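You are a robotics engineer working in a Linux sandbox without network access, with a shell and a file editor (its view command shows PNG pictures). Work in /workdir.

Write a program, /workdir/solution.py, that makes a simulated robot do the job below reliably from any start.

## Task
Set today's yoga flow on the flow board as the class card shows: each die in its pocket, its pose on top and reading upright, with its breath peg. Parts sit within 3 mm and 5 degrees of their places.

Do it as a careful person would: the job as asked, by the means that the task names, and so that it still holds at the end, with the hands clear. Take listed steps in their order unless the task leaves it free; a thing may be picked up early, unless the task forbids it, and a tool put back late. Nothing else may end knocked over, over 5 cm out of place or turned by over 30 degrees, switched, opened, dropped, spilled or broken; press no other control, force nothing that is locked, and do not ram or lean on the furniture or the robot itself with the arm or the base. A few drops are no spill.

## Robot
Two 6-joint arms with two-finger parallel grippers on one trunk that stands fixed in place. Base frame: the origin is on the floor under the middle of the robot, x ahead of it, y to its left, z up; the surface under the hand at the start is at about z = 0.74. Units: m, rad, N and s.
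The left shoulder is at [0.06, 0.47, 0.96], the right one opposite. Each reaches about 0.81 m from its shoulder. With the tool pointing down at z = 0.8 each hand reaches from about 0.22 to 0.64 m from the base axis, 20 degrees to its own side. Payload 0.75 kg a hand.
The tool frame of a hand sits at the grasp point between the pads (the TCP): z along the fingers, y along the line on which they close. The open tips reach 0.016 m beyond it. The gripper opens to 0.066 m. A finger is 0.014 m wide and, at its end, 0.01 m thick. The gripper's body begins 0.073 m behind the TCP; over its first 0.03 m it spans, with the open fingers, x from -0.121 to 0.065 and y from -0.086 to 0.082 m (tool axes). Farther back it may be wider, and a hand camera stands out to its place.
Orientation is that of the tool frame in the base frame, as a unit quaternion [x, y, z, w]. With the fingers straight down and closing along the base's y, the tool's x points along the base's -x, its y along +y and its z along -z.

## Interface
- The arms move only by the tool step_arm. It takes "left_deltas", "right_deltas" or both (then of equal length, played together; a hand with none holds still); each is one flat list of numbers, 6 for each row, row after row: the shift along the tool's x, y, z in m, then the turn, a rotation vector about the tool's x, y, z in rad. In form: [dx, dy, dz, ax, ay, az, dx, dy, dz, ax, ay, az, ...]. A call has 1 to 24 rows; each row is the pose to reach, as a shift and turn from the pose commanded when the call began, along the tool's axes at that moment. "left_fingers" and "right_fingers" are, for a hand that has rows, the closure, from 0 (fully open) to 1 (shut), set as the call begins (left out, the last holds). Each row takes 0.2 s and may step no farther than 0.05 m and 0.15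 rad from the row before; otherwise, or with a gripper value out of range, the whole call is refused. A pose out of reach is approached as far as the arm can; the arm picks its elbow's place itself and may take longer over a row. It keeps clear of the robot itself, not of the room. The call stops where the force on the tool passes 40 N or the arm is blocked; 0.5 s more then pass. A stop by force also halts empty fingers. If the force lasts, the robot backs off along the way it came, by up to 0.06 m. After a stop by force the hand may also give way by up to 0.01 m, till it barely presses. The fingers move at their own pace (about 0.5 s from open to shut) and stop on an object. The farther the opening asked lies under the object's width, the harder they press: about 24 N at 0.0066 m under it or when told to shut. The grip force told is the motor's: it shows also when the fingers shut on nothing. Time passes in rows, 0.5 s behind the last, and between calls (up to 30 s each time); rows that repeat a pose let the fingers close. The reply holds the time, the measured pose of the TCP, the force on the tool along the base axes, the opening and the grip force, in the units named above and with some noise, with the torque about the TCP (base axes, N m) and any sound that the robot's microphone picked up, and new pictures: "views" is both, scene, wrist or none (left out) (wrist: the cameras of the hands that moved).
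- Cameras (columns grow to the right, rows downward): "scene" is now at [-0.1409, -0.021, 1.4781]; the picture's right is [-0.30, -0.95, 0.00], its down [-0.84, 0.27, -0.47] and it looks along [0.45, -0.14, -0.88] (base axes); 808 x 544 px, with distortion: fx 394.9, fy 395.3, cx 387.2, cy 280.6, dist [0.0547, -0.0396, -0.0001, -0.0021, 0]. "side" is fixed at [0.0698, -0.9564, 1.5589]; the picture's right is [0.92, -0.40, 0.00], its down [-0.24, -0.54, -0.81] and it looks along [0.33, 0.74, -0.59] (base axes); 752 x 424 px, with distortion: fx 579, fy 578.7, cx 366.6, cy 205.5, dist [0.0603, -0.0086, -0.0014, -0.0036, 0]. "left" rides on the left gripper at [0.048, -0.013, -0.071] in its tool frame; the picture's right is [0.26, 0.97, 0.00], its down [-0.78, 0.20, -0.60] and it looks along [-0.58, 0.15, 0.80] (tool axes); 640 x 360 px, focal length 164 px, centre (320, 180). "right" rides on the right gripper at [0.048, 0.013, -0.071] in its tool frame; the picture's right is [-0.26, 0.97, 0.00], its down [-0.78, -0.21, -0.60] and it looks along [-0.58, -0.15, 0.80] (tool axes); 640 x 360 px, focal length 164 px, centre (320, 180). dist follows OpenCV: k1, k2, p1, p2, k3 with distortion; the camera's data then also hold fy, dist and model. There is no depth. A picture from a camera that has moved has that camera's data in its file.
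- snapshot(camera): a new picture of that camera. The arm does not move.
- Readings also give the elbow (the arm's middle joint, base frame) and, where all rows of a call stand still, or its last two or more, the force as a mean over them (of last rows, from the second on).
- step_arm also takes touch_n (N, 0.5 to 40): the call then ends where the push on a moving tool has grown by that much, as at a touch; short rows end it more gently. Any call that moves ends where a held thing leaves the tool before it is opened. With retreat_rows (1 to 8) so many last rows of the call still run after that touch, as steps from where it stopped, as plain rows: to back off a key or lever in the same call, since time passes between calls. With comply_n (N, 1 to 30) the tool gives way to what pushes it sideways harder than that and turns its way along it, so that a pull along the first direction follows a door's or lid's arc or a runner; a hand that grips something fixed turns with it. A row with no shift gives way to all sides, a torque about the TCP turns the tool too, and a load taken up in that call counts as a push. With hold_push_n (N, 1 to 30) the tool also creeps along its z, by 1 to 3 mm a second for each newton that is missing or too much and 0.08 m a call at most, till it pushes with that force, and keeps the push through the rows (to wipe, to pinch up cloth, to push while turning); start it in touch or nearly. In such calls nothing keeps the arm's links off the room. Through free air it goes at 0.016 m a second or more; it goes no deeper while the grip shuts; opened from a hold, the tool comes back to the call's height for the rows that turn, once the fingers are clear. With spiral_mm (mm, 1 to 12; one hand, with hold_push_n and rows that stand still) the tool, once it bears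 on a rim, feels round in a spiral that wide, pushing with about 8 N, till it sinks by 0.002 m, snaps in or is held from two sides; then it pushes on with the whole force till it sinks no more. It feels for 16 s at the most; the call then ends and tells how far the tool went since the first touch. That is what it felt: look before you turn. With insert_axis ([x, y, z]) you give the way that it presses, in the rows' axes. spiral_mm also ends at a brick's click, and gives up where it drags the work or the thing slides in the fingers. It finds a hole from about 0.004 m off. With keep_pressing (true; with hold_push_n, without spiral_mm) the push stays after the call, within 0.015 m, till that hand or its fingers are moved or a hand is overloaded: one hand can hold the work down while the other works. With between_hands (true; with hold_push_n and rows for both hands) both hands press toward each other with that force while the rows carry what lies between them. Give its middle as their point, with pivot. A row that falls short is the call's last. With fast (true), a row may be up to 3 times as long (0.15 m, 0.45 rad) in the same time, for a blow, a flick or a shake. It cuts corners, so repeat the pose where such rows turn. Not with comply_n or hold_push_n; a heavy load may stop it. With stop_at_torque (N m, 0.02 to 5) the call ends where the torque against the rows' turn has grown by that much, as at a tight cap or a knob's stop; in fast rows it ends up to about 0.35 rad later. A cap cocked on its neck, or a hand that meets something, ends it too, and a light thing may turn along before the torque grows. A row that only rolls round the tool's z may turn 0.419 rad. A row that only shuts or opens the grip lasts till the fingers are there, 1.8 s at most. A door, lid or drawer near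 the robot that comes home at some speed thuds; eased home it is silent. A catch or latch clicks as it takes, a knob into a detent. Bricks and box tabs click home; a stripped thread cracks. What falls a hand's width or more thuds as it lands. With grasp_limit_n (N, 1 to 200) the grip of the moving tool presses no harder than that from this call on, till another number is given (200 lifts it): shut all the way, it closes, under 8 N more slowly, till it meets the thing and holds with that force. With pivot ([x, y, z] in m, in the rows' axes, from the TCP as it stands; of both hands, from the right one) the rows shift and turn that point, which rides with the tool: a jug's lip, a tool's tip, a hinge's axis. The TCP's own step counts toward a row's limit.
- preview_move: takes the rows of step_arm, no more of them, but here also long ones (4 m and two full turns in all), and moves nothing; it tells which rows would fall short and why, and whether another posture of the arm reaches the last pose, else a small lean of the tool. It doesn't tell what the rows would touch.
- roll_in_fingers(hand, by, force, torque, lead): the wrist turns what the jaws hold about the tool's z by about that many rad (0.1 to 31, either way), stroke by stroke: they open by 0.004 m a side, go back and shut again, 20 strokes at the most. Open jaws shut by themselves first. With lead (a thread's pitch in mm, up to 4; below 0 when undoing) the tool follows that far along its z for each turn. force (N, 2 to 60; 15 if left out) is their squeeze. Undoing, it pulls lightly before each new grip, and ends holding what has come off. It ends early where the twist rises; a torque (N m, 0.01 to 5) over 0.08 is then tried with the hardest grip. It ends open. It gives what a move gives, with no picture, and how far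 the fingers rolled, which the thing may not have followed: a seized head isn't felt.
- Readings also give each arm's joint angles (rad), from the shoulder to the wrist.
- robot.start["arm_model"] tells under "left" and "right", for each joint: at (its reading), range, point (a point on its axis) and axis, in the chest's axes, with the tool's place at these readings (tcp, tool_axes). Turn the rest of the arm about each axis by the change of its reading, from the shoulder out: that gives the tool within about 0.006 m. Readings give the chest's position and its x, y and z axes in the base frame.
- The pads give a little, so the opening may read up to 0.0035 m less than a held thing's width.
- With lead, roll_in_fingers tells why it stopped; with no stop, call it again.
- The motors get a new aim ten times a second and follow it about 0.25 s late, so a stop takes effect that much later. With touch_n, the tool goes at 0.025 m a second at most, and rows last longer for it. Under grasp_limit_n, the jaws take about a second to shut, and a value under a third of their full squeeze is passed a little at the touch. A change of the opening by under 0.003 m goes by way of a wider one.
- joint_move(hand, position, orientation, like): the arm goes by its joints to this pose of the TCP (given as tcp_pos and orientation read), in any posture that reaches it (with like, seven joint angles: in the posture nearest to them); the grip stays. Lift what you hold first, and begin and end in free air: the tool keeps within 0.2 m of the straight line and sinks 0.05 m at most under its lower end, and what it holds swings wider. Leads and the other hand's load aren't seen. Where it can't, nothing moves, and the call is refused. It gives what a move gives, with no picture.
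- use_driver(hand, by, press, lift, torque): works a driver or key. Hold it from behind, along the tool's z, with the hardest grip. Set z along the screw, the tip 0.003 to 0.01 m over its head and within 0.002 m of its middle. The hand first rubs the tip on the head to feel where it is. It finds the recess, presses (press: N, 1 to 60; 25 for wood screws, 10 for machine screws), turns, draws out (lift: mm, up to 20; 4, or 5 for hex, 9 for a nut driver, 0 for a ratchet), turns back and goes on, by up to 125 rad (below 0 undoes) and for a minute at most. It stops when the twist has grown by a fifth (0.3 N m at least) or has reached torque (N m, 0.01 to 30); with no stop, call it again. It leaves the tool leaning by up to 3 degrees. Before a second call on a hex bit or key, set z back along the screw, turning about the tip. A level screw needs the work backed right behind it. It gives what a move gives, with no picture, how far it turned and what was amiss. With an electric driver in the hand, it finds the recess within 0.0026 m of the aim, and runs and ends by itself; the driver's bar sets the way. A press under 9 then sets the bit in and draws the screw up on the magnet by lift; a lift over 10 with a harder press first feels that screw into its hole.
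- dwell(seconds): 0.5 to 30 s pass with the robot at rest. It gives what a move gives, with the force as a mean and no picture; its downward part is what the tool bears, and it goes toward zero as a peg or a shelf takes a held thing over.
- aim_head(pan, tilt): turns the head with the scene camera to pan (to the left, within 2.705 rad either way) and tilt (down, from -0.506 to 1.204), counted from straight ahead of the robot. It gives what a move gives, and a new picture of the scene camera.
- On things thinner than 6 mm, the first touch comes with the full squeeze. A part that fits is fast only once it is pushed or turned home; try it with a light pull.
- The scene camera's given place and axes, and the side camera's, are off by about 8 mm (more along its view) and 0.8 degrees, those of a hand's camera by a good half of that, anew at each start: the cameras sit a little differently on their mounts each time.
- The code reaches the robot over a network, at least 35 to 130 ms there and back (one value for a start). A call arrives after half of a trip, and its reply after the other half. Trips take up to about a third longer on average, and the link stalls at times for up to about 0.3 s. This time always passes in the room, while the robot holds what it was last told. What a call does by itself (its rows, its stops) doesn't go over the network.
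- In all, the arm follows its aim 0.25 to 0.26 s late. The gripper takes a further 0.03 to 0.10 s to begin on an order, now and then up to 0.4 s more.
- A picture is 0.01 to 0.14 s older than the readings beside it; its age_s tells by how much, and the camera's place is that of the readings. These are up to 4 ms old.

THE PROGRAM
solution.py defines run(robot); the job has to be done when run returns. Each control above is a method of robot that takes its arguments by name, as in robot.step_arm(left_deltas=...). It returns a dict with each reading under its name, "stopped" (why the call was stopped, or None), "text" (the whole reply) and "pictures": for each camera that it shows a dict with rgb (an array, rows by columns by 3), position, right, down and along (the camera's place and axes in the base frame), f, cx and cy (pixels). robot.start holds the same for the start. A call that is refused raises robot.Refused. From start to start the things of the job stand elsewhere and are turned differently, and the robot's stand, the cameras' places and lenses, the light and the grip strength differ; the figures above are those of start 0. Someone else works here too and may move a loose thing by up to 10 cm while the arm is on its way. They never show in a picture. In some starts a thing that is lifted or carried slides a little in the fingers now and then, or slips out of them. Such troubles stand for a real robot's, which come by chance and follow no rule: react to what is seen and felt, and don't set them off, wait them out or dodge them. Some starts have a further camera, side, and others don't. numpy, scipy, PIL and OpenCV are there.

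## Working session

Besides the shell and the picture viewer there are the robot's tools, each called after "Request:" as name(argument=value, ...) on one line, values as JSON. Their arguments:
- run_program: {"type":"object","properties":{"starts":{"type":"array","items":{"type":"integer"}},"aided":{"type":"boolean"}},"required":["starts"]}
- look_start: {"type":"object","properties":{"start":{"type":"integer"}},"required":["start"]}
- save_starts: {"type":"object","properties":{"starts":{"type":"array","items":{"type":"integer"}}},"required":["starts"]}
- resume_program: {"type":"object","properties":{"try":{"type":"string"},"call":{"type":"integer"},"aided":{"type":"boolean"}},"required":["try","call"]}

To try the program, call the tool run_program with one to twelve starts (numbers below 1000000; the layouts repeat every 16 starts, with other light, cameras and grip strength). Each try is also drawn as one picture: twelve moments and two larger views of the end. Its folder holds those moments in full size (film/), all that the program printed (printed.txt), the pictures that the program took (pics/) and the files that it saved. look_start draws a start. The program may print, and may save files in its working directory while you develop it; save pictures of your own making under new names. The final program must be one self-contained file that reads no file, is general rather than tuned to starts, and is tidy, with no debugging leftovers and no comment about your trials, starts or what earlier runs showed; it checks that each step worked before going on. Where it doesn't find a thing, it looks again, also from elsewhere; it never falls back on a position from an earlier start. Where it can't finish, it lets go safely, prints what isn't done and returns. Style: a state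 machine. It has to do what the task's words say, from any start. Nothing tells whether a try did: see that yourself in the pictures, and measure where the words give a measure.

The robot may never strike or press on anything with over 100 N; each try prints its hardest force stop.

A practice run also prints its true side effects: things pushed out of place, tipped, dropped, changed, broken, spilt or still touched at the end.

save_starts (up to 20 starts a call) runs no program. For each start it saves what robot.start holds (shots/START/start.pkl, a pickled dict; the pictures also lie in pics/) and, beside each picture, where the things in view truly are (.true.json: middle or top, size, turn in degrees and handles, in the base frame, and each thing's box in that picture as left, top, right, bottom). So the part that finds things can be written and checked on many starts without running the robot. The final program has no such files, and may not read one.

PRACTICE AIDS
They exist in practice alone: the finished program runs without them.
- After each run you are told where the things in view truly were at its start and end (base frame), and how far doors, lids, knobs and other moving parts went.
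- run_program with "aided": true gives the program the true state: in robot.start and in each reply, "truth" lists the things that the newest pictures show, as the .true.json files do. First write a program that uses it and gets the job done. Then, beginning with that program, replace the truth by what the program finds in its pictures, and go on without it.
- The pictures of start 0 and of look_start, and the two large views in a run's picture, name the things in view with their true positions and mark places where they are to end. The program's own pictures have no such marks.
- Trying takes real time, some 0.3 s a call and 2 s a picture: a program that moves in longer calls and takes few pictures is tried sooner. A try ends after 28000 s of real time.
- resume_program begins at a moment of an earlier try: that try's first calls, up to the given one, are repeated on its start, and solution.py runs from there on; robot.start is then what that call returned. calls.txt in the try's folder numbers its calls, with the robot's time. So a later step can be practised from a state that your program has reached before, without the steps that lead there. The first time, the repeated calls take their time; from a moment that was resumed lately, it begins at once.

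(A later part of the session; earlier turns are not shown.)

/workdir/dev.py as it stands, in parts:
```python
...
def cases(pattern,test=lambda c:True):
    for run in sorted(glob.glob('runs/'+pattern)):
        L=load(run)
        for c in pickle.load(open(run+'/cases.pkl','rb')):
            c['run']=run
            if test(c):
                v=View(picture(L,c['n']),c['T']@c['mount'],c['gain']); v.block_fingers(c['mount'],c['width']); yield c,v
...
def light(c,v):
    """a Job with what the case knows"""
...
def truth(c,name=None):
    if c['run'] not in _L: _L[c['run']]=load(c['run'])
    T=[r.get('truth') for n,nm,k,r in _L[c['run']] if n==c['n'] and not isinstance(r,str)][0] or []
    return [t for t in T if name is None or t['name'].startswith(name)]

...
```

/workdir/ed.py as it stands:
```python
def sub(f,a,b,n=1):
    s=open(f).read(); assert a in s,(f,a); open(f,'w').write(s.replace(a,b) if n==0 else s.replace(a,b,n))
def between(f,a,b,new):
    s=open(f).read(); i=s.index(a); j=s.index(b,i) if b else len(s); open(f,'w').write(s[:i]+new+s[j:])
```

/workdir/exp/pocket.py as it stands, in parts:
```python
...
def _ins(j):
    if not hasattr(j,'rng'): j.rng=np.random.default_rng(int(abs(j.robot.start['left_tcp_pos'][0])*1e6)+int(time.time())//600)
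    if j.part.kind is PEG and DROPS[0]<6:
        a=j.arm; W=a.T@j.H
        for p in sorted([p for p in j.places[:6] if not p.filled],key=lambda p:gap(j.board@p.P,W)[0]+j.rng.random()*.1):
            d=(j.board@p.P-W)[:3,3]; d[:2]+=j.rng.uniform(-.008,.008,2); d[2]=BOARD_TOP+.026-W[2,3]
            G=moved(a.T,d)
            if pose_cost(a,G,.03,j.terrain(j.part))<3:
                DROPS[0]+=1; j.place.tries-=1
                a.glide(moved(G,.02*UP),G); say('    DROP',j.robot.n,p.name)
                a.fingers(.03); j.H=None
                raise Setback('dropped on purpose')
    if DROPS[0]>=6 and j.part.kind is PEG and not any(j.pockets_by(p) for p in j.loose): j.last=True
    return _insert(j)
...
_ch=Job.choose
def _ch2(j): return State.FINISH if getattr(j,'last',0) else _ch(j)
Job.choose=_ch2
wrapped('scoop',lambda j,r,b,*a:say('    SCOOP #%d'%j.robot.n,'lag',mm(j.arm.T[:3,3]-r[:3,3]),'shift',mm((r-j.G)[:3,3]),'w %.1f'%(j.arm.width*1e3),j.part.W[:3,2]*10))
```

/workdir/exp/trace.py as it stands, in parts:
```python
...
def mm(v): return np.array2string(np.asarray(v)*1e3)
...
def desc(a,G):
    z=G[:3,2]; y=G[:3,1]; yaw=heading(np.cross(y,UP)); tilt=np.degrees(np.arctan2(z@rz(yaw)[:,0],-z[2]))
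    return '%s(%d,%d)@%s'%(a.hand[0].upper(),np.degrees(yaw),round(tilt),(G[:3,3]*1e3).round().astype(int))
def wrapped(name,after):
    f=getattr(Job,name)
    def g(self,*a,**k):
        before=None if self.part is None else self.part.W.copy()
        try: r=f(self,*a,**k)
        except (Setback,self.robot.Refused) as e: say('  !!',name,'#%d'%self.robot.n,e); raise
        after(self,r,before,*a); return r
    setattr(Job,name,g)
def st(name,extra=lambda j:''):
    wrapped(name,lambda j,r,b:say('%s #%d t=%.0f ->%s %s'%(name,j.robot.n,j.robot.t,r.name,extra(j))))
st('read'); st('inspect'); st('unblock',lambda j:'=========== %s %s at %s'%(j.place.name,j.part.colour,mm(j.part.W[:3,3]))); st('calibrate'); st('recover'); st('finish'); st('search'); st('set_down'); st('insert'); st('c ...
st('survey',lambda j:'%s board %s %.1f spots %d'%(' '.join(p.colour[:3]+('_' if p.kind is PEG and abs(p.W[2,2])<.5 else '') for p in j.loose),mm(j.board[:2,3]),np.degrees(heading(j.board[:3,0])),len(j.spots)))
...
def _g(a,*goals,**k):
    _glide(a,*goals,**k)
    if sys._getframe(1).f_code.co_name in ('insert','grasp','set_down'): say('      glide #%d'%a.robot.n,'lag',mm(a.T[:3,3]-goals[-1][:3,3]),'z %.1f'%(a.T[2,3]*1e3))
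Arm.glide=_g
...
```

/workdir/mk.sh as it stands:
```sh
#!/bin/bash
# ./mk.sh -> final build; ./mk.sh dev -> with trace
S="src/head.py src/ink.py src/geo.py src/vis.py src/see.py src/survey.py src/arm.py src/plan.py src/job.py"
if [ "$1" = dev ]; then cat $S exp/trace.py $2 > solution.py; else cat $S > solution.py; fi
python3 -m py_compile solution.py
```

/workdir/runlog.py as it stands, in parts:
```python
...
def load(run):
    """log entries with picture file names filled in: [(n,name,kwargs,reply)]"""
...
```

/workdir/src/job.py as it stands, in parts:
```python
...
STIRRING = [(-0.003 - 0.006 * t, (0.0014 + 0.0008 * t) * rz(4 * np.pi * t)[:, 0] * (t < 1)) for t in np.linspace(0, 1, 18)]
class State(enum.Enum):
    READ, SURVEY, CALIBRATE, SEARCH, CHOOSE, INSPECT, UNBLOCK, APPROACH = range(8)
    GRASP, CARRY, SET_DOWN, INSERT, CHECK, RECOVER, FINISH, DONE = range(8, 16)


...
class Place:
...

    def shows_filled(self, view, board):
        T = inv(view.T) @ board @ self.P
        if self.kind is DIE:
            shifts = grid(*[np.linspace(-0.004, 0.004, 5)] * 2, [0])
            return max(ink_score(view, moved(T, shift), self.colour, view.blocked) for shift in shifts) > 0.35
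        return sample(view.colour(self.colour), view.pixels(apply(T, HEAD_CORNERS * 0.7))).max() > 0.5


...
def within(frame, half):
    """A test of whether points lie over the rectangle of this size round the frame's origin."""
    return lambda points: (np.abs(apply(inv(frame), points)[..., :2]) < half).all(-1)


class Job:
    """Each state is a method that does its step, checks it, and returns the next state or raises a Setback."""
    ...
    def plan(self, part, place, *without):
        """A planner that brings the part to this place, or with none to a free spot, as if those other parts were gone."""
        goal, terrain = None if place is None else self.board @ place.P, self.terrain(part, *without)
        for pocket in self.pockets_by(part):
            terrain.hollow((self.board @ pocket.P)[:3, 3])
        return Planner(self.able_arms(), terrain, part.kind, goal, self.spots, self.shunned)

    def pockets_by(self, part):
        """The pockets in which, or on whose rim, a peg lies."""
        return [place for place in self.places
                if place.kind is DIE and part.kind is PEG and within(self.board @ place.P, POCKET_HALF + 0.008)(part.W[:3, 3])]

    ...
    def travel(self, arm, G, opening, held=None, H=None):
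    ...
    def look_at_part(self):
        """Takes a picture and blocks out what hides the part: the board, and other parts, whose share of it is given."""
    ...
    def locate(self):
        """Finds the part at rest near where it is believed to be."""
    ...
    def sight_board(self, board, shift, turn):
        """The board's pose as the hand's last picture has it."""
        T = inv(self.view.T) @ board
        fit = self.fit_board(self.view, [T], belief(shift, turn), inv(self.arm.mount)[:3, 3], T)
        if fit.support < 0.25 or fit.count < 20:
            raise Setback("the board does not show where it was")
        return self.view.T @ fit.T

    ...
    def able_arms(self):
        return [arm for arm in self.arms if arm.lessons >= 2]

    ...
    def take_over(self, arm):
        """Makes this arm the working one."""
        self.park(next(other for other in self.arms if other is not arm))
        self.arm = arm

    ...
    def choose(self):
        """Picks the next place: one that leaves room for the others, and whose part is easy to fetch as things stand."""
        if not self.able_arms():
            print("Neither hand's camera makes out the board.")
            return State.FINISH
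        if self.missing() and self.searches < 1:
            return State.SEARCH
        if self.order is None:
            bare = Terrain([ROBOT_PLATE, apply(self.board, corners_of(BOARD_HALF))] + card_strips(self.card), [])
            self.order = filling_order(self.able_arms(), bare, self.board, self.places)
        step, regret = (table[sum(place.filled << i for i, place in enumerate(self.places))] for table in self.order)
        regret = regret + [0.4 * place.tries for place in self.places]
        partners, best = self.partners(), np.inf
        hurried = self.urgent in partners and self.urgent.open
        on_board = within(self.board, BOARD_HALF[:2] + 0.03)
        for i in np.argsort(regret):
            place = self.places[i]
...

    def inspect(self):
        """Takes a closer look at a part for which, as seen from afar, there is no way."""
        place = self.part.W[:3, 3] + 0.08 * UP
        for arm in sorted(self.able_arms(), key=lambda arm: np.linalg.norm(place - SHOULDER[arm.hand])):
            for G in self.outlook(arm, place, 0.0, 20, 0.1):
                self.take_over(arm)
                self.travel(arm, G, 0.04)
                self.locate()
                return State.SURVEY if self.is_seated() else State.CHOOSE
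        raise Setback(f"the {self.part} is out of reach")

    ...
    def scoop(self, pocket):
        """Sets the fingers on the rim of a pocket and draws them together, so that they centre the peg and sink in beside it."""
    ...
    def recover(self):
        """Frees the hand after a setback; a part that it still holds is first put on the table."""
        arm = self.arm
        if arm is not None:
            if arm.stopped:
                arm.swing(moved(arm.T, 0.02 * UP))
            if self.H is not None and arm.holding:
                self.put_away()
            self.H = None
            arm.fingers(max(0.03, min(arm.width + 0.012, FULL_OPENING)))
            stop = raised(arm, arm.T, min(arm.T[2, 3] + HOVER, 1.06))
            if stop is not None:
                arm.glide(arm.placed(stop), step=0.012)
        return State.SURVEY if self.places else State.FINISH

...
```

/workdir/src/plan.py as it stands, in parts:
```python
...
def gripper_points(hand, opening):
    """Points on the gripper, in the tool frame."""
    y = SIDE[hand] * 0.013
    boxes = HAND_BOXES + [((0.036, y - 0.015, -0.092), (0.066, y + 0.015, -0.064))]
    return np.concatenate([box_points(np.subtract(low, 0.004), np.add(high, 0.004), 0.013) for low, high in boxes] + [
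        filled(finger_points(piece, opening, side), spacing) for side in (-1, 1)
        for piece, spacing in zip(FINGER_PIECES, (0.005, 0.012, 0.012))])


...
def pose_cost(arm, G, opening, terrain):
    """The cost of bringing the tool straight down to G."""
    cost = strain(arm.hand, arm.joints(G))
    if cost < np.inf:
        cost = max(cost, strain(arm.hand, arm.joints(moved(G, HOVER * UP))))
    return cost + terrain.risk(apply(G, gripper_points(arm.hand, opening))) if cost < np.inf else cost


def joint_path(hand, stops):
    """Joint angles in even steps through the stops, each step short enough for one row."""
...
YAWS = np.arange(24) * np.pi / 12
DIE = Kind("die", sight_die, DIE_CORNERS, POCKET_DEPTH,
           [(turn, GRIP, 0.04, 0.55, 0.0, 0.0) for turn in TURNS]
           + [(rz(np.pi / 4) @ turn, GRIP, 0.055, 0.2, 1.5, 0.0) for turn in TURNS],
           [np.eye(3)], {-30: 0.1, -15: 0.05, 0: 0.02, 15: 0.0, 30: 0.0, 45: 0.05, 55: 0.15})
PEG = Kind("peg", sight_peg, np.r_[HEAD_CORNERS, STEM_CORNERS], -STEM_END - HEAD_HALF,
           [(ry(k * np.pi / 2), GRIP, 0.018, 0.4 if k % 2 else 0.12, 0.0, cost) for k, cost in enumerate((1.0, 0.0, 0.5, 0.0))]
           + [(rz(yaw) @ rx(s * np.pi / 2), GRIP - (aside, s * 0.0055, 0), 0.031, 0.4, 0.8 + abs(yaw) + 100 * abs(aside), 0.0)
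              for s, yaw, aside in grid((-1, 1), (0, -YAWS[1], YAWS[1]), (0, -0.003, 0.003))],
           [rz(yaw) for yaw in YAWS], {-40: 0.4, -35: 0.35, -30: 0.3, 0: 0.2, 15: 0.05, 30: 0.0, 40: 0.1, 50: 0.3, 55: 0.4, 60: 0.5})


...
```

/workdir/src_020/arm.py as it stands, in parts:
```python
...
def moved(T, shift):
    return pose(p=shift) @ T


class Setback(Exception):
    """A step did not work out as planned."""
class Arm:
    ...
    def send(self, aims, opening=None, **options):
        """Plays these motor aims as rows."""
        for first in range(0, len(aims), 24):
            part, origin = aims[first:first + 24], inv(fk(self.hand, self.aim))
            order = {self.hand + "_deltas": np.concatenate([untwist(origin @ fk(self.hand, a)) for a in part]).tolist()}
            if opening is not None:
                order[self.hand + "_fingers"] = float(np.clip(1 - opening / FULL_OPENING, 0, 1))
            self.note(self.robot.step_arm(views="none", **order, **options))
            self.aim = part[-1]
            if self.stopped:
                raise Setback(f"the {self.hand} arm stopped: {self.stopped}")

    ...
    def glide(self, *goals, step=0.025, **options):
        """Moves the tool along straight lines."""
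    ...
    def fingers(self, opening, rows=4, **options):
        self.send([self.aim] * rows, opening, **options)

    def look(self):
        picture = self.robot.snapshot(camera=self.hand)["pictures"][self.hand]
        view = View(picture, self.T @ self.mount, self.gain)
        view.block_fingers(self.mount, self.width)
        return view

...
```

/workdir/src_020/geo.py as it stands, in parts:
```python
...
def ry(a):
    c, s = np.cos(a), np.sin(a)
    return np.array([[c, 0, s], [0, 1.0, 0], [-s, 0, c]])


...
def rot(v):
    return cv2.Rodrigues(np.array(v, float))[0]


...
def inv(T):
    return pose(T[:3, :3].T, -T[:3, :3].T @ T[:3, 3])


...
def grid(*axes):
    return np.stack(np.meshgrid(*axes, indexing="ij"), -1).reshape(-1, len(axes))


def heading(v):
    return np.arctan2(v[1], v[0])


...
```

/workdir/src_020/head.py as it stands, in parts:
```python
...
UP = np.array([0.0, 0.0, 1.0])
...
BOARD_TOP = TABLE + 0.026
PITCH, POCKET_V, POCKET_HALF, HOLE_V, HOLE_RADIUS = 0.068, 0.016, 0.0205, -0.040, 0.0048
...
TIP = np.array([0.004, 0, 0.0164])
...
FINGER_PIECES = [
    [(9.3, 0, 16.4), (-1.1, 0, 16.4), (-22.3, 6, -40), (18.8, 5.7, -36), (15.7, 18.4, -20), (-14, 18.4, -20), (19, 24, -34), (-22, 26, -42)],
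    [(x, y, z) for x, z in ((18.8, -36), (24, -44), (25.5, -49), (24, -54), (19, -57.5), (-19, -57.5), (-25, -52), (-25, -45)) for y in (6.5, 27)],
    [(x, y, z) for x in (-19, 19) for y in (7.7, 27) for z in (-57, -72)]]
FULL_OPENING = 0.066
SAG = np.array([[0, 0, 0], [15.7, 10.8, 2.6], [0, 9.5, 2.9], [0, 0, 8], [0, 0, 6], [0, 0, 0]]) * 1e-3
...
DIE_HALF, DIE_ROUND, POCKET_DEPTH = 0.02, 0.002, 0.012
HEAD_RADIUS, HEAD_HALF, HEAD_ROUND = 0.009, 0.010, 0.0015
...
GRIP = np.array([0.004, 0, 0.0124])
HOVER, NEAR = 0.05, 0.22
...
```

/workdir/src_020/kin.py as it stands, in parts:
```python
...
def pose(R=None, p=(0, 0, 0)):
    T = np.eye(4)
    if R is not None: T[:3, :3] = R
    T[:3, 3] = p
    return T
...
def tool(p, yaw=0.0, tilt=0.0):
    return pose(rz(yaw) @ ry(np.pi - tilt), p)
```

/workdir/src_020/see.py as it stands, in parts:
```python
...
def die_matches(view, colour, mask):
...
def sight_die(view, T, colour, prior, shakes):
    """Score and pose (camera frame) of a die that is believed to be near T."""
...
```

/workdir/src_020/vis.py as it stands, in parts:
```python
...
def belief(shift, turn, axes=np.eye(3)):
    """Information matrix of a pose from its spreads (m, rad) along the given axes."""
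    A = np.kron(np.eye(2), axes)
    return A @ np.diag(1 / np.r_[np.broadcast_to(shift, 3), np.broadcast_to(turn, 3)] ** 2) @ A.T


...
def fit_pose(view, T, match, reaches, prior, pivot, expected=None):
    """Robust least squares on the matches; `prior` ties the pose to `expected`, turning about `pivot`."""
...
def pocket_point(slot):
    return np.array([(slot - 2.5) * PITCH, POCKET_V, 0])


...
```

View /workdir/v/a.png

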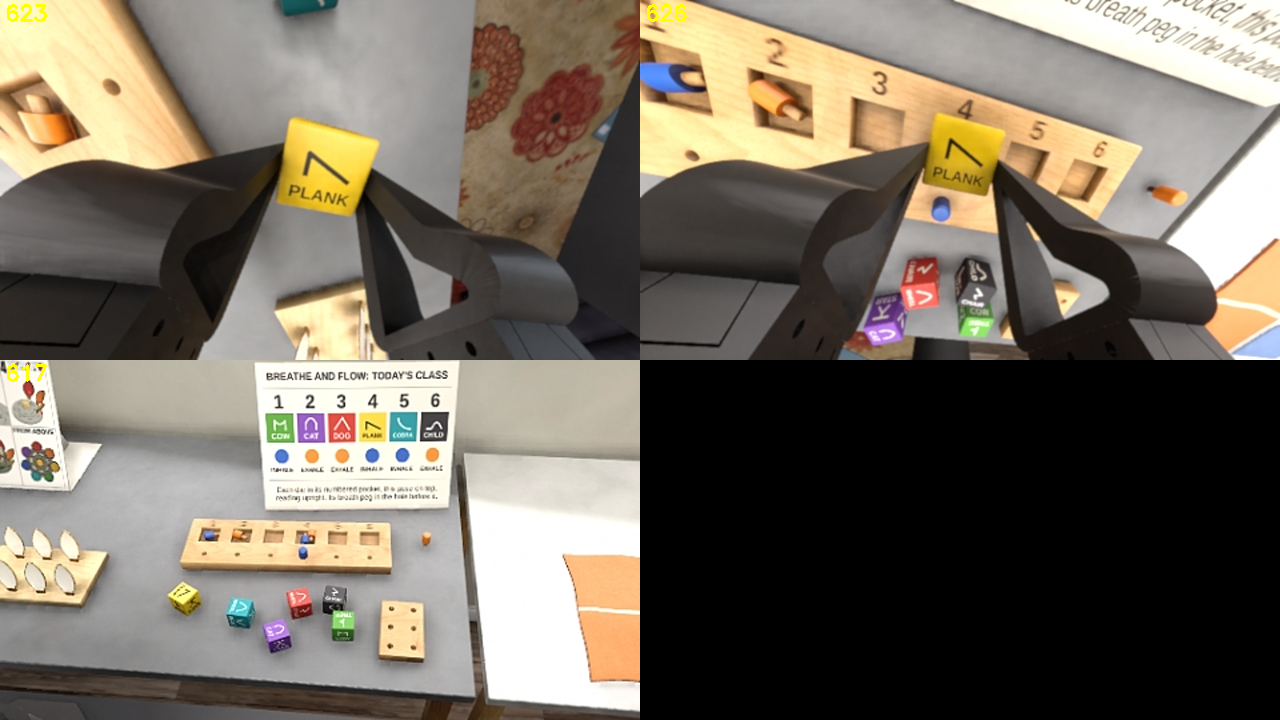

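```bash
cd /workdir && grep -h -B3 'STOP.*40 N' runs/021_*/trace.txt | cut -c1-130; python3 - <<'E'
from dev import *
L=load('runs/021_start137'); np.set_printoptions(precision=4)
ns=[n for n,nm,k,r in L if not isinstance(r,str) and r.get('stopped') and '40 N' in r['stopped']]
for n,nm,k,r in L:
    if ns[0]-3<=n<=ns[0]+1 and nm=='step_arm': print(n,len(k['left_deltas'])//6,k.get('left_fingers'),r['left_force'],r['left_width'],r['left_tcp_pos'])
for c,v in cases('021_start129',lambda c:c['n']==626):
    j=light(c,v); arm=j.arm
    slides = np.r_[grid((-0.006, 0, 0.006), [0], (-0.006, 0, 0.006), [0], (-0.3, 0, 0.3), [0]),
                       np.outer((-0.012, -0.018, -0.024), np.r_[arm.T[2, :3], 0, 0, 0])] @ np.kron(np.eye(2), arm.mount[:3, :3])
    print(j.look_at_part(), [ (t['centre'],t['tilt']) for t in truth(c,'yellow')], (c['T']@c['H'])[:3,3])
    prior = belief((0.004, 0.0015, 0.004), (0.04, 0.08, 0.04), arm.mount[:3, :3].T)
    for d in (0,.009,.012,.015,.018,.021,.024):
        T=inv(arm.mount)@inv(arm.T)@moved(arm.T@c['H'],-d*UP)
        s,T2=sight_die(v,T,'yellow',prior,[]); print(d,s,(arm.mount@T2)[:3,3])
E
sed -n '306,325p' src/see.py
```

```text
    SCOOP #333 lag [ 9.3 -1.6 13.3] shift [-6.5 -2.9  0. ] w 23.2 [-4.1  9.1 -0. ]
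  !! grasp #333 the hand does not get down to the part
  !! grasp #333 the hand does not get down to the part
    STOP 334 stopped in row 1 (left hand): the force on the tool passed its limit at 40 N (the readings are from after the stop); 
--
    locate #530 [ 0.6  3.3 -0.2] [ 3.6 -9.3 -0. ]
approach #530 t=1288 ->GRASP L(110,0)@[ 542  208  773] hold 3
    board #530 0.83/128 loc [-1.2  1.7 -1.2] off [-7.1 17.6  9.3] [ 88.9  16.7  15.6] F [1.3, 0.4, 1.0] s0.77
    STOP 532 stopped in row 1 (left hand): the force on the tool passed its limit at 40 N (the readings are from after the stop); 
--
    locate #680 [ 1.4  2.1 -0.4] [ 7.4 -6.7  0. ]
approach #680 t=1985 ->GRASP L(-42,0)@[ 556  205  773] hold 1
    board #680 0.75/109 loc [-2.  -0.  -1.5] off [-9.  16.8  9.4] [ 84.2  37.6  37.2] F [0.0, 0.5, 1.6] s0.77
    STOP 682 stopped in row 1 (left hand): the force on the tool passed its limit at 40 N (the readings are from after the stop); 
--
    locate #398 [-0.4  0.7 -0.4] [-3.6  9.3  0. ]
approach #398 t=1254 ->GRASP R(110,0)@[ 562 -139  773] hold 1
    board #398 0.98/144 loc [-1.5  0.6 -0.5] off [-53.5 -27.8   6.6] [-84.1 -32.2  -0.1] F [-6.9, -3.6, -0.1] s1.10
    STOP 400 stopped in row 1 (right hand): the force on the tool passed its limit at 40 N (the readings are from after the stop);
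--
    locate #597 [-0.4 -0.2  0.6] [ 1.9  9.8  0. ]
approach #597 t=1456 ->GRASP L(-100,0)@[ 629  326  774] hold 3
    board #597 0.75/493 loc [ 1.8 -1.3  1.2] off [ -5.8 -19.3   7.9] [  21.8  124.1  126.4] F [-3.4, 0.6, 1.4] s0.82
    STOP 599 stopped in row 1 (left hand): the force on the tool passed its limit at 40 N (the readings are from after the stop); 
596 11 0.5454545454545454 [-3.4, 0.6, 1.4] 0.0296 [0.6163, 0.3327, 0.8198]
598 6 0.31818181818181823 [-5.2, 1.1, 11.7] 0.0454 [0.6198, 0.3312, 0.7813]
599 4 0.6515151515151516 [-1.0, -0.1, 0.1] 0.0303 [0.6199, 0.3319, 0.7816]
0.0 [([0.613, 0.159, 0.804], 8)] [ 0.6131  0.1636  0.8226]
0 0.06694500996191825 [ 0.005   0.0007  0.0119]
0.009 0.33109258511176837 [ 0.0029  0.0006  0.0245]
0.012 0.7605590753301238 [ 0.0005  0.0004  0.0317]
0.015 0.7634019545934567 [ 0.0005  0.0004  0.0318]
0.018 0.7616100819149502 [ 0.0005  0.0004  0.032 ]
0.021 0.7546220231684396 [ 0.0004  0.0004  0.0321]
0.024 0.8144789299023905 [-0.0005  0.      0.0357]
def refit(view, T, match, prior, shakes):
    """The fit from near pose T; if that is poor, the best of the fits from T shaken in these ways."""
    def fit_from(start):
        return fit_pose(view, start, match, (9, 6, 4, 3, 2, 2), prior, T[:3, 3], T)

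    fit = fit_from(T)
    if fit.support < 0.7:
        fit = max([fit] + [fit_from(pose(rot(x[3:]) @ T[:3, :3], T[:3, 3] + x[:3])) for x in shakes], key=lambda fit: fit.count)
    return fit


def sight_die(view, T, colour, prior, shakes):
    """Score and pose (camera frame) of a die that is believed to be near T."""
    fit = refit(view, T, die_matches(view, colour, view.blocked), prior, shakes)
    score, k = max((ink_score(view, fit.T @ pose(turn), colour, view.blocked) - 0.04 * (k > 0), k) for k, turn in enumerate(TURNS))
    if k > 0:
        fit = refit(view, fit.T @ pose(TURNS[k]), die_matches(view, colour, view.blocked), prior, [])
    return score * ramp(fit.support, 0.2, 0.6), fit.T
```

```bash
cd /workdir && python3 - <<'E'
from ed import *
sub('src/arm.py','''        """Plays these motor aims as rows."""
''','''        """Plays these motor aims as rows, with more rows ahead of them if the first is far from the present aim."""
        aims = joint_path(self.hand, [self.aim, aims[0]])[1:-1] + list(aims)
''')
E
cat > exp/thick.py <<'E'

def _ch(j):
    place=j.places[1]; a=j.arms[0]; j.take_over(a); j.part=j.loose[0]; j.place=place
    for yaw,tilt in ((np.pi/2,0),(np.pi/2,15),(np.pi/2,30)):
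        def G(B,h,s=0): return moved(tool((B@place.P)[:3,3]*(1,1,0),heading(B[:3,1])+yaw-np.pi/2,np.radians(tilt))@pose(p=-TIP),B[:3,0]*s+(0,0,(B@pose(p=pocket_point(1)))[2,3]+h))
        j.travel(a,G(j.board,.05),.03); j.view=a.look(); B=j.sight_board(j.board,.005,.03)
        for w in (.032,.029,.026,.023,.021,.019,.017):
            a.fingers(.04); a.fingers(w); a.glide(G(B,.008),G(B,.003),G(B,-.006),step=.004); l1=a.T[:3,3]-G(B,0)[:3,3]
            a.glide(*[G(B,-.006,s) for s in (.001,.002,.001,0,-.001,-.002,-.001,0)]); l2=a.T[:3,3]-G(B,0)[:3,3]
            print(tilt,'w %.1f'%(a.width*1e3),mm(l1),mm(l2)); a.glide(G(B,.02),step=.005)
    return State.FINISH
Job.choose=_ch
def verdict(s): pass
E
./mk.sh dev exp/thick.py; python3 - <<'E'
from dev import *
for c,v in cases('021_start129',lambda c:c['n']==626):
    j=light(c,v); arm=j.arm
    slides = np.r_[grid((-0.006, 0, 0.006), [0], (-0.006, 0, 0.006), [0], (-0.3, 0, 0.3), [0]),
                       np.outer((-0.012, -0.018, -0.024), np.r_[arm.T[2, :3], 0, 0, 0])] @ np.kron(np.eye(2), arm.mount[:3, :3])
    prior = belief((0.004, 0.0015, 0.004), (0.04, 0.08, 0.04), arm.mount[:3, :3].T)
    T=inv(arm.mount)@c['H']; match=die_matches(v,'yellow',v.blocked)
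    for x in [np.zeros(6)]+list(slides[-6:]):
        f=fit_pose(v,pose(rot(x[3:]) @ T[:3, :3], T[:3, 3] + x[:3]), match, (9, 6, 4, 3, 2, 2), prior, T[:3, 3], T)
        print(round(f.support,2),f.count,(arm.mount@f.T)[:3,3]*1e3)
E
```

```text
0.34 28 [  4.6   0.5  13.5]
0.22 14 [10.1 -0.2 19.2]
0.2 12 [ 7.3 -0.2 15.5]
0.18 11 [  5.4   1.3  15.6]
0.34 28 [  4.6   0.5  13.5]
0.18 11 [  5.5   1.3  15.6]
0.2 12 [ 7.3 -0.2 15.5]
```

Request:
run_program(starts=[134], aided=true)

```text
start 134: the program ran to its end; ended at 310 s after 140 calls; force stops 0; side effects: none; picture: runs/022_start134/film.png
truly, at the start (base frame, m): flow board middle [0.529, 0.206, 0.753], turned -86.0 degrees; green pose die middle [0.34, 0.009, 0.76], turned -89.0 degrees; purple pose die middle [0.365, 0.369, 0.76], turned 170.0 degrees; red pose die middle [0.402, 0.112, 0.76], turned -167.0 degrees; yellow pose die middle [0.279, 0.304, 0.76], turned -161.0 degrees; teal pose die middle [0.287, 0.184, 0.76], turned -7.0 degrees; black pose die middle [0.4, 0.049, 0.76], turned 7.0 degrees; blue breath peg middle [0.342, 0.06, 0.755], turned 151.0 degrees; orange breath peg middle [0.302, 0.125, 0.755], turned 41.0 degrees; orange breath peg middle [0.394, -0.159, 0.749], turned -35.0 degrees; blue breath peg middle [0.372, 0.168, 0.755], turned -177.0 degrees; blue breath peg middle [0.289, 0.032, 0.755], turned -168.0 degrees; orange breath peg middle [0.445, -0.045, 0.755], turned -116.0 degrees; peg holder middle [0.459, -0.134, 0.75], turned -124.0 degrees; white petal middle [0.38, 0.539, 0.784], turned -90.0 degrees; white petal middle [0.465, 0.567, 0.784], turned -90.0 degrees
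truly, at the end (base frame, m): flow board middle [0.53, 0.206, 0.753], turned -87.0 degrees; green pose die middle [0.34, 0.009, 0.76], turned -89.0 degrees; purple pose die middle [0.365, 0.369, 0.76], turned 170.0 degrees; red pose die middle [0.402, 0.112, 0.76], turned -167.0 degrees; yellow pose die middle [0.279, 0.304, 0.76], turned -161.0 degrees; teal pose die middle [0.287, 0.184, 0.76], turned -7.0 degrees; black pose die middle [0.4, 0.049, 0.76], turned 7.0 degrees; blue breath peg middle [0.342, 0.06, 0.755], turned 151.0 degrees; orange breath peg middle [0.302, 0.125, 0.755], turned 41.0 degrees; orange breath peg middle [0.394, -0.159, 0.749], turned -35.0 degrees; blue breath peg middle [0.372, 0.168, 0.755], turned -177.0 degrees; blue breath peg middle [0.289, 0.032, 0.755], turned -168.0 degrees; orange breath peg middle [0.445, -0.045, 0.755], turned -116.0 degrees; white petal middle [0.38, 0.539, 0.784], turned -90.0 degrees; white petal middle [0.38, 0.595, 0.784], turned -90.0 degrees; white petal middle [0.38, 0.651, 0.784], turned -90.0 degrees
0 w 32.1 [ 1.6 -0.5  1.1] [ 1.5 -0.6  1.2]
0 w 29.3 [ 1.2 -0.1  0.8] [ 1.2 -0.2  1. ]
0 w 26.1 [ 1.  -0.5  0.9] [ 0.9 -0.6  1. ]
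0 w 23.2 [ 1.   0.4  1. ] [ 1.   0.4  1.1]
0 w 20.9 [ 1.5 -1.  -0.2] [ 1.6 -1.  -0.2]
0 w 19.2 [ 0.1 -0.3 -6. ] [ 0.3  0.3 -6.2]
0 w 17.2 [ 0.4 -0.5 -5.9] [-1.9  0.3 -7.4]
15 w 32.1 [ 1.1 -0.5  1.1] [ 1.1 -0.6  1.2]
15 w 29.3 [-0.4  0.6  1. ] [-0.6  0.5  1. ]
15 w 26.5 [ 1.3  0.   1.2] [ 1.4 -0.1  1.2]
15 w 22.7 [ 0.4 -0.2  0.8] [ 1.8 -1.1  1. ]
15 w 20.5 [ 0.8  0.  -5.2] [-1.1  0.1 -7.5]
15 w 18.9 [ 0.5 -0.1 -5.7] [-0.8  0.4 -6.1]
15 w 16.8 [ 0.5 -0.  -5.1] [ 0.8  0.3 -5.6]
30 w 31.9 [ 0.7  0.2  1.6] [ 3.3 -1.   1.8]
30 w 29.5 [ 0.3  0.1  1.5] [ 1.3 -2.3  1.7]
30 w 26.0 [ 0.4 -0.2  1.7] [ 2.4 -1.4  1.7]
30 w 23.7 [ 1.2  2.3  1.7] [ 1.2  2.1  1.6]
30 w 20.9 [ 1.8  0.1 -4.5] [-0.8 -0.  -5.9]
30 w 19.0 [ 0.2  0.9 -5.4] [-0.4  0.6 -5.9]
30 w 17.0 [ 0.6  0.9 -5.8] [-1.1  1.2 -6.9]
Not done: pocket 1, pocket 2, pocket 3, pocket 4, pocket 5, pocket 6, hole 1, hole 2, hole 3, hole 4, hole 5, hole 6
calls 140 t 309.8 real 207 cpu 32
```

```bash
cd /workdir && grep -n "FINGER_PIECES\|def finger_points" src/*.py && sed -n '/^def finger_points/,/^$/p' src/*.py && sed -n '/^def tool/,/^$/p;/^def pocket_point/,/^$/p' src/geo.py src/vis.py src/see.py && cp src_020/plan.py src/plan.py && cp src_020/job.py src/job.py && python3 - <<'E'
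from ed import *
sub('src/plan.py','''              for s, yaw, aside in grid((-1, 1), (0, -YAWS[1], YAWS[1]), (0, -0.003, 0.003))]
           + [(ry(s * np.pi / 2), GRIP + (0, 0, out), 0.017, 0.4, 450 * out, 0.0) for s in (-1, 1) for out in (0.007, 0.0085)],
''','''              for s, yaw, aside in grid((-1, 1), (0, -YAWS[1], YAWS[1]), (0, -0.003, 0.003))],
''')
sub('src/plan.py','''        for piece, spacing in zip(FINGER_PIECES, (0.005, 0.012, 0.012))])''','''        for piece, spacing in zip([FINGER_PIECES[0] + PAD_BACK] + FINGER_PIECES[1:], (0.005, 0.012, 0.012))])''')
sub('src/head.py','''FULL_OPENING = 0.066''','''PAD_BACK, PAD_HALF_WIDTH = [(9.3, 9, 16.4), (-1.1, 9, 16.4)], 0.007
FULL_OPENING = 0.066''')
sub('src/job.py','''    READ, SURVEY, CALIBRATE, SEARCH, CHOOSE, INSPECT, UNBLOCK, APPROACH = range(8)
    GRASP, CARRY, SET_DOWN, INSERT, CHECK, RECOVER, FINISH, DONE = range(8, 16)''','''    READ, SURVEY, CALIBRATE, SEARCH, CHOOSE, INSPECT, UNBLOCK, SCOOP, APPROACH = range(9)
    GRASP, CARRY, SET_DOWN, INSERT, CHECK, RECOVER, FINISH, DONE = range(9, 17)''')
sub('src/job.py','''    def shows_filled(self, view, board):''','''    def traps(self, board, part):
        """Whether the part is a peg that has fallen into this pocket."""
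        inside = within(board @ self.P, POCKET_HALF)(part.W[:3, 3])
        return self.kind is DIE and part.kind is PEG and inside and part.W[2, 3] < BOARD_TOP + 0.003

    def shows_filled(self, view, board):''')
sub('src/job.py','''        if self.order is None:
            bare =''','''        for self.place, self.part in itertools.product(self.places, self.loose):
            if self.place.open and self.place.traps(self.board, self.part):
                return State.SCOOP
        if self.order is None:
            bare =''')
sub('src/job.py','''    def inspect(self):
''','''    def scoop(self):
        """Takes a peg out of a pocket: the fingers draw it to the middle, where they have just room to go down beside it."""
        part, pocket, terrain, wide = self.part, self.place, self.terrain(self.part), 2 * POCKET_HALF + 0.003
        pocket.tries += 1

        def over_rim(board, yaw, tilt):
            middle = moved(board @ pocket.P, (POCKET_DEPTH - DIE_HALF + 0.002 + PAD_HALF_WIDTH * abs(np.sin(tilt))) * UP)[:3, 3]
            return tool(middle, heading(board[:3, 0]) + yaw, tilt) @ pose(p=-TIP * UP)

        def cost(arm, yaw, tilt):
            G = over_rim(self.board, yaw, tilt)
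            return pose_cost(arm, G, wide, terrain) + abs(tilt) + 4 * (G[:3, 1] @ part.W[:3, 2]) ** 2

        arm, *lean = min(itertools.product(self.able_arms(), YAWS[::3], DIE.tilts), key=lambda way: cost(*way))
        if cost(arm, *lean) == np.inf:
            raise Setback(f"no way to get the {part} out of {pocket.name}")
        self.take_over(arm)
        self.travel(arm, moved(over_rim(self.board, *lean), 0.04 * UP), wide)
        self.locate()
        if not pocket.traps(self.board, part):
            return State.CHOOSE
        G, part.distance = over_rim(self.sight_board(self.board, 0.005, 0.03), *lean), np.inf
        arm.glide(moved(G, 0.012 * UP), G, step=0.006)
        arm.fingers(2 * HEAD_RADIUS + 0.001)
        arm.glide(*(moved(G, shift + min(height, -0.005) * UP) for height, shift in STIRRING), moved(G, -0.011 * UP))
        if arm.T[2, 3] < G[2, 3] - 0.005:
            arm.fingers(0.0)
            self.H, self.hold = inv(arm.T) @ part.W, 1
        arm.glide(moved(G, HOVER * UP), step=0.008)
        if not arm.holding:
            raise Setback(f"the {part} is still in {pocket.name}")
        return State.RECOVER

    def inspect(self):
''')
sub('src/job.py','''"""Frees the hand after a setback; a part that it still holds is first put on the table."""''','''"""Frees the hand; a part that it still holds is first put on the table."""''')
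sub('exp/pocket.py','''not any(j.pockets_by(p) for p in j.loose)''','''not any(q.traps(j.board,p) for p in j.loose for q in j.places)''')
between('exp/pocket.py',"wrapped('scoop'",None,"")
sub('exp/trace.py',"st('read'); ","st('scoop',lambda j:desc(j.arm,j.arm.T)+' w %.1f'%(j.arm.width*1e3)); st('read'); ")
sub('exp/trace.py',"('insert','grasp','set_down')","('insert','grasp','set_down','scoop')")
sub('exp/pocket.py',"def _ch2(j): return State.FINISH if getattr(j,'last',0) else _ch(j)","def _ch2(j): return State.FINISH if getattr(j,'last',0) or j.robot.n>400 else _ch(j)\ndef verdict(s): pass")
E
./mk.sh dev exp/pocket.py
```

```text
src/head.py:26:FINGER_PIECES = [
src/plan.py:25:        for piece, spacing in zip(FINGER_PIECES, (0.005, 0.012, 0.012))])
src/vis.py:26:def finger_points(shape, width, side):
src/vis.py:72:            for piece in FINGER_PIECES:
def finger_points(shape, width, side):
    """Points given as (x, distance outward from the tip's face, z) in mm, placed on one finger."""
    return (np.asarray(shape) * 1e-3 + [0, width / 2, 0]) * [1, side, 1]

def tool(p, yaw=0.0, tilt=0.0):
    """Tool pose with the fingers down, leaning out toward `yaw` by `tilt` (the camera's side goes down)."""
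    return pose(rz(yaw) @ ry(np.pi - tilt), p)

def pocket_point(slot):
    return np.array([(slot - 2.5) * PITCH, POCKET_V, 0])
```

Request:
run_program(starts=[129,132,133,142], aided=true)

```text
start 129: the program ran to its end; ended at 405 s after 154 calls; force stops 0; side effects: none; picture: runs/023_start129/film.png
truly, at the start (base frame, m): flow board middle [0.585, 0.192, 0.753], turned -84.0 degrees; green pose die middle [0.389, 0.059, 0.76], turned -87.0 degrees; purple pose die middle [0.356, 0.176, 0.76], turned -154.0 degrees; red pose die middle [0.434, 0.147, 0.76], turned -158.0 degrees; yellow pose die middle [0.425, 0.366, 0.76], turned 151.0 degrees; teal pose die middle [0.402, 0.253, 0.76], turned -5.0 degrees; black pose die middle [0.447, 0.08, 0.76], turned 0.0 degrees; blue breath peg middle [0.305, 0.011, 0.755], turned -102.0 degrees; orange breath peg middle [0.384, -0.119, 0.755], turned 39.0 degrees; orange breath peg middle [0.633, -0.098, 0.755], turned 64.0 degrees; blue breath peg middle [0.544, -0.131, 0.755], turned 96.0 degrees; blue breath peg middle [0.45, 0.029, 0.755], turned -23.0 degrees; orange breath peg middle [0.336, 0.07, 0.755], turned -110.0 degrees; peg holder middle [0.395, -0.05, 0.75], turned -90.0 degrees; white petal middle [0.43, 0.589, 0.784], turned -90.0 degrees; white petal middle [0.515, 0.617, 0.784], turned -90.0 degrees
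truly, at the end (base frame, m): flow board middle [0.585, 0.192, 0.753], turned -84.0 degrees; green pose die middle [0.389, 0.059, 0.76], turned -87.0 degrees; purple pose die middle [0.356, 0.176, 0.76], turned -154.0 degrees; red pose die middle [0.434, 0.147, 0.76], turned -158.0 degrees; yellow pose die middle [0.425, 0.366, 0.76], turned 151.0 degrees; teal pose die middle [0.402, 0.253, 0.76], turned -5.0 degrees; black pose die middle [0.447, 0.08, 0.76], turned 0.0 degrees; blue breath peg middle [0.527, 0.357, 0.77], turned -154.0 degrees; orange breath peg middle [0.384, -0.119, 0.755], turned 39.0 degrees; orange breath peg middle [0.633, -0.098, 0.755], turned 64.0 degrees; blue breath peg middle [0.544, -0.131, 0.755], turned 96.0 degrees; blue breath peg middle [0.45, 0.029, 0.755], turned -23.0 degrees; orange breath peg middle [0.336, 0.07, 0.755], turned -110.0 degrees; white petal middle [0.43, 0.589, 0.784], turned -90.0 degrees; white petal middle [0.43, 0.645, 0.784], turned -90.0 degrees; white petal middle [0.43, 0.701, 0.784], turned -90.0 degrees
INSERT: dropped on purpose
INSERT: dropped on purpose
INSERT: dropped on purpose
INSERT: dropped on purpose
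INSERT: dropped on purpose
INSERT: dropped on purpose
Not done: pocket 1, pocket 2, pocket 3, pocket 4, pocket 5, pocket 6, hole 2, hole 3, hole 4, hole 5, hole 6
calls 154 t 404.9 real 457 cpu 151

start 132: the program ran to its end; ended at 396 s after 144 calls; force stops 0; side effects: none; picture: runs/023_start132/film.png
truly, at the start (base frame, m): flow board middle [0.614, 0.211, 0.753], turned 93.0 degrees; green pose die middle [0.378, 0.05, 0.76], turned -58.0 degrees; purple pose die middle [0.361, 0.361, 0.76], turned -171.0 degrees; red pose die middle [0.434, 0.194, 0.76], turned 169.0 degrees; yellow pose die middle [0.45, 0.281, 0.76], turned 47.0 degrees; teal pose die middle [0.465, 0.358, 0.76], turned 9.0 degrees; black pose die middle [0.489, 0.037, 0.76], turned 0.0 degrees; blue breath peg middle [0.499, -0.087, 0.755], turned -171.0 degrees; orange breath peg middle [0.332, -0.121, 0.755], turned -180.0 degrees; orange breath peg middle [0.311, 0.004, 0.755], turned 76.0 degrees; blue breath peg middle [0.496, -0.131, 0.755], turned -50.0 degrees; blue breath peg middle [0.562, -0.077, 0.755], turned -72.0 degrees; orange breath peg middle [0.494, 0.205, 0.755], turned -7.0 degrees; peg holder middle [0.395, -0.05, 0.75], turned -90.0 degrees
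truly, at the end (base frame, m): flow board middle [0.614, 0.211, 0.753], turned 93.0 degrees; green pose die middle [0.378, 0.05, 0.76], turned -58.0 degrees; purple pose die middle [0.361, 0.361, 0.76], turned -171.0 degrees; red pose die middle [0.434, 0.194, 0.76], turned 169.0 degrees; yellow pose die middle [0.45, 0.281, 0.76], turned 47.0 degrees; teal pose die middle [0.465, 0.358, 0.76], turned 9.0 degrees; black pose die middle [0.489, 0.037, 0.76], turned 0.0 degrees; blue breath peg middle [0.499, -0.087, 0.755], turned -171.0 degrees; orange breath peg middle [0.332, -0.121, 0.755], turned -180.0 degrees; orange breath peg middle [0.311, 0.004, 0.755], turned 76.0 degrees; blue breath peg middle [0.496, -0.131, 0.755], turned -50.0 degrees; blue breath peg middle [0.562, -0.077, 0.755], turned -72.0 degrees; orange breath peg middle [0.656, 0.179, 0.77], turned -55.0 degrees; white petal middle [0.43, 0.589, 0.784], turned -90.0 degrees; white petal middle [0.43, 0.645, 0.784], turned -90.0 degrees; white petal middle [0.43, 0.701, 0.784], turned -90.0 degrees
INSERT: dropped on purpose
INSERT: dropped on purpose
INSERT: dropped on purpose
INSERT: dropped on purpose
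INSERT: dropped on purpose
INSERT: dropped on purpose
Not done: pocket 1, pocket 2, pocket 3, pocket 4, pocket 5, pocket 6, hole 1, hole 2, hole 4, hole 5, hole 6
calls 144 t 396.5 real 430 cpu 149

start 133: the program ran to its end; ended at 1074 s after 326 calls; force stops 0; side effects: none; picture: runs/023_start133/film.png
truly, at the start (base frame, m): flow board middle [0.538, -0.067, 0.753], turned 98.0 degrees; green pose die middle [0.326, -0.091, 0.76], turned -85.0 degrees; purple pose die middle [0.472, 0.225, 0.76], turned -72.0 degrees; red pose die middle [0.377, 0.091, 0.76], turned 166.0 degrees; yellow pose die middle [0.397, 0.183, 0.76], turned 67.0 degrees; teal pose die middle [0.284, 0.156, 0.76], turned 14.0 degrees; black pose die middle [0.37, -0.028, 0.76], turned 0.0 degrees; blue breath peg middle [0.295, 0.087, 0.755], turned 11.0 degrees; orange breath peg middle [0.34, -0.295, 0.755], turned 1.0 degrees; orange breath peg middle [0.41, -0.107, 0.755], turned -45.0 degrees; blue breath peg middle [0.264, -0.088, 0.755], turned 17.0 degrees; blue breath peg middle [0.302, -0.279, 0.755], turned 41.0 degrees; orange breath peg middle [0.301, -0.042, 0.755], turned -174.0 degrees; peg holder middle [0.345, -0.2, 0.75], turned -90.0 degrees; white petal middle [0.38, 0.439, 0.784], turned -90.0 degrees; white petal middle [0.465, 0.467, 0.784], turned -90.0 degrees
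truly, at the end (base frame, m): flow board middle [0.538, -0.067, 0.753], turned 98.0 degrees; green pose die middle [0.326, -0.091, 0.76], turned -85.0 degrees; purple pose die middle [0.472, 0.225, 0.76], turned -72.0 degrees; red pose die middle [0.377, 0.091, 0.76], turned 166.0 degrees; yellow pose die middle [0.397, 0.183, 0.76], turned 67.0 degrees; teal pose die middle [0.284, 0.156, 0.76], turned 14.0 degrees; black pose die middle [0.37, -0.028, 0.76], turned 0.0 degrees; blue breath peg middle [0.563, 0.039, 0.77], turned -96.0 degrees; orange breath peg middle [0.379, -0.282, 0.749], turned 97.0 degrees; orange breath peg middle [0.41, -0.107, 0.755], turned -45.0 degrees; blue breath peg middle [0.454, -0.307, 0.749], turned 142.0 degrees; blue breath peg middle [0.415, -0.044, 0.749], turned -97.0 degrees; orange breath peg middle [0.301, -0.042, 0.755], turned -174.0 degrees; white petal middle [0.38, 0.551, 0.784], turned -90.0 degrees; white petal middle [0.38, 0.495, 0.784], turned -90.0 degrees; white petal middle [0.38, 0.607, 0.784], turned -90.0 degrees
INSERT: dropped on purpose
SCOOP: the blue peg is still in pocket 2
APPROACH: no way to grip the blue peg
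SCOOP: the blue peg is still in pocket 2
APPROACH: no way to grip the blue peg
SCOOP: the blue peg is still in pocket 2
INSERT: dropped on purpose
INSERT: dropped on purpose
APPROACH: the blue peg does not keep its place
INSERT: dropped on purpose
INSERT: dropped on purpose
INSERT: dropped on purpose
APPROACH: no way to grip the orange peg
SCOOP: the orange peg is still in pocket 2
APPROACH: no way to grip the orange peg
SCOOP: the orange peg is still in pocket 2
Not done: pocket 1, pocket 2, pocket 3, pocket 4, pocket 5, pocket 6, hole 1, hole 2, hole 3, hole 4, hole 6
calls 326 t 1073.6 real 1105 cpu 409

start 142: the program ran to its end; ended at 638 s after 224 calls; force stops 0; side effects: none; picture: runs/023_start142/film.png
truly, at the start (base frame, m): flow board middle [0.515, 0.01, 0.753], turned -90.0 degrees; green pose die middle [0.321, -0.076, 0.76], turned -109.0 degrees; purple pose die middle [0.285, 0.013, 0.76], turned -97.0 degrees; red pose die middle [0.348, 0.04, 0.76], turned -161.0 degrees; yellow pose die middle [0.367, 0.174, 0.76], turned -87.0 degrees; teal pose die middle [0.296, 0.149, 0.76], turned -1.0 degrees; black pose die middle [0.397, -0.084, 0.76], turned -26.0 degrees; blue breath peg middle [0.504, -0.263, 0.755], turned 134.0 degrees; orange breath peg middle [0.315, -0.15, 0.755], turned 47.0 degrees; orange breath peg middle [0.414, 0.059, 0.755], turned -97.0 degrees; blue breath peg middle [0.331, -0.278, 0.755], turned -111.0 degrees; blue breath peg middle [0.263, -0.09, 0.755], turned 54.0 degrees; orange breath peg middle [0.625, 0.092, 0.755], turned 174.0 degrees; peg holder middle [0.345, -0.2, 0.75], turned -90.0 degrees; white petal middle [0.38, 0.439, 0.784], turned -90.0 degrees; white petal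 middle [0.465, 0.467, 0.784], turned -90.0 degrees
truly, at the end (base frame, m): flow board middle [0.515, 0.01, 0.753], turned -90.0 degrees; green pose die middle [0.321, -0.076, 0.76], turned -109.0 degrees; purple pose die middle [0.285, 0.013, 0.76], turned -97.0 degrees; red pose die middle [0.348, 0.04, 0.76], turned -161.0 degrees; yellow pose die middle [0.367, 0.174, 0.76], turned -87.0 degrees; teal pose die middle [0.296, 0.149, 0.76], turned -1.0 degrees; black pose die middle [0.397, -0.084, 0.76], turned -26.0 degrees; blue breath peg middle [0.475, -0.092, 0.77], turned 147.0 degrees; orange breath peg middle [0.456, -0.276, 0.749], turned -59.0 degrees; orange breath peg middle [0.408, 0.105, 0.749], turned 72.0 degrees; blue breath peg middle [0.331, -0.278, 0.755], turned -111.0 degrees; blue breath peg middle [0.513, 0.329, 0.749], turned 45.0 degrees; orange breath peg middle [0.625, 0.092, 0.755], turned 174.0 degrees; white petal middle [0.38, 0.551, 0.784], turned -90.0 degrees; white petal middle [0.38, 0.495, 0.784], turned -90.0 degrees; white petal middle [0.38, 0.607, 0.784], turned -90.0 degrees
INSERT: dropped on purpose
APPROACH: no way to grip the blue peg
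INSERT: dropped on purpose
APPROACH: no way to grip the orange peg
INSERT: dropped on purpose
INSERT: dropped on purpose
INSERT: dropped on purpose
INSERT: dropped on purpose
Not done: pocket 1, pocket 2, pocket 3, pocket 4, pocket 5, pocket 6, hole 1, hole 2, hole 3, hole 4, hole 6
calls 224 t 638.4 real 656 cpu 216
```

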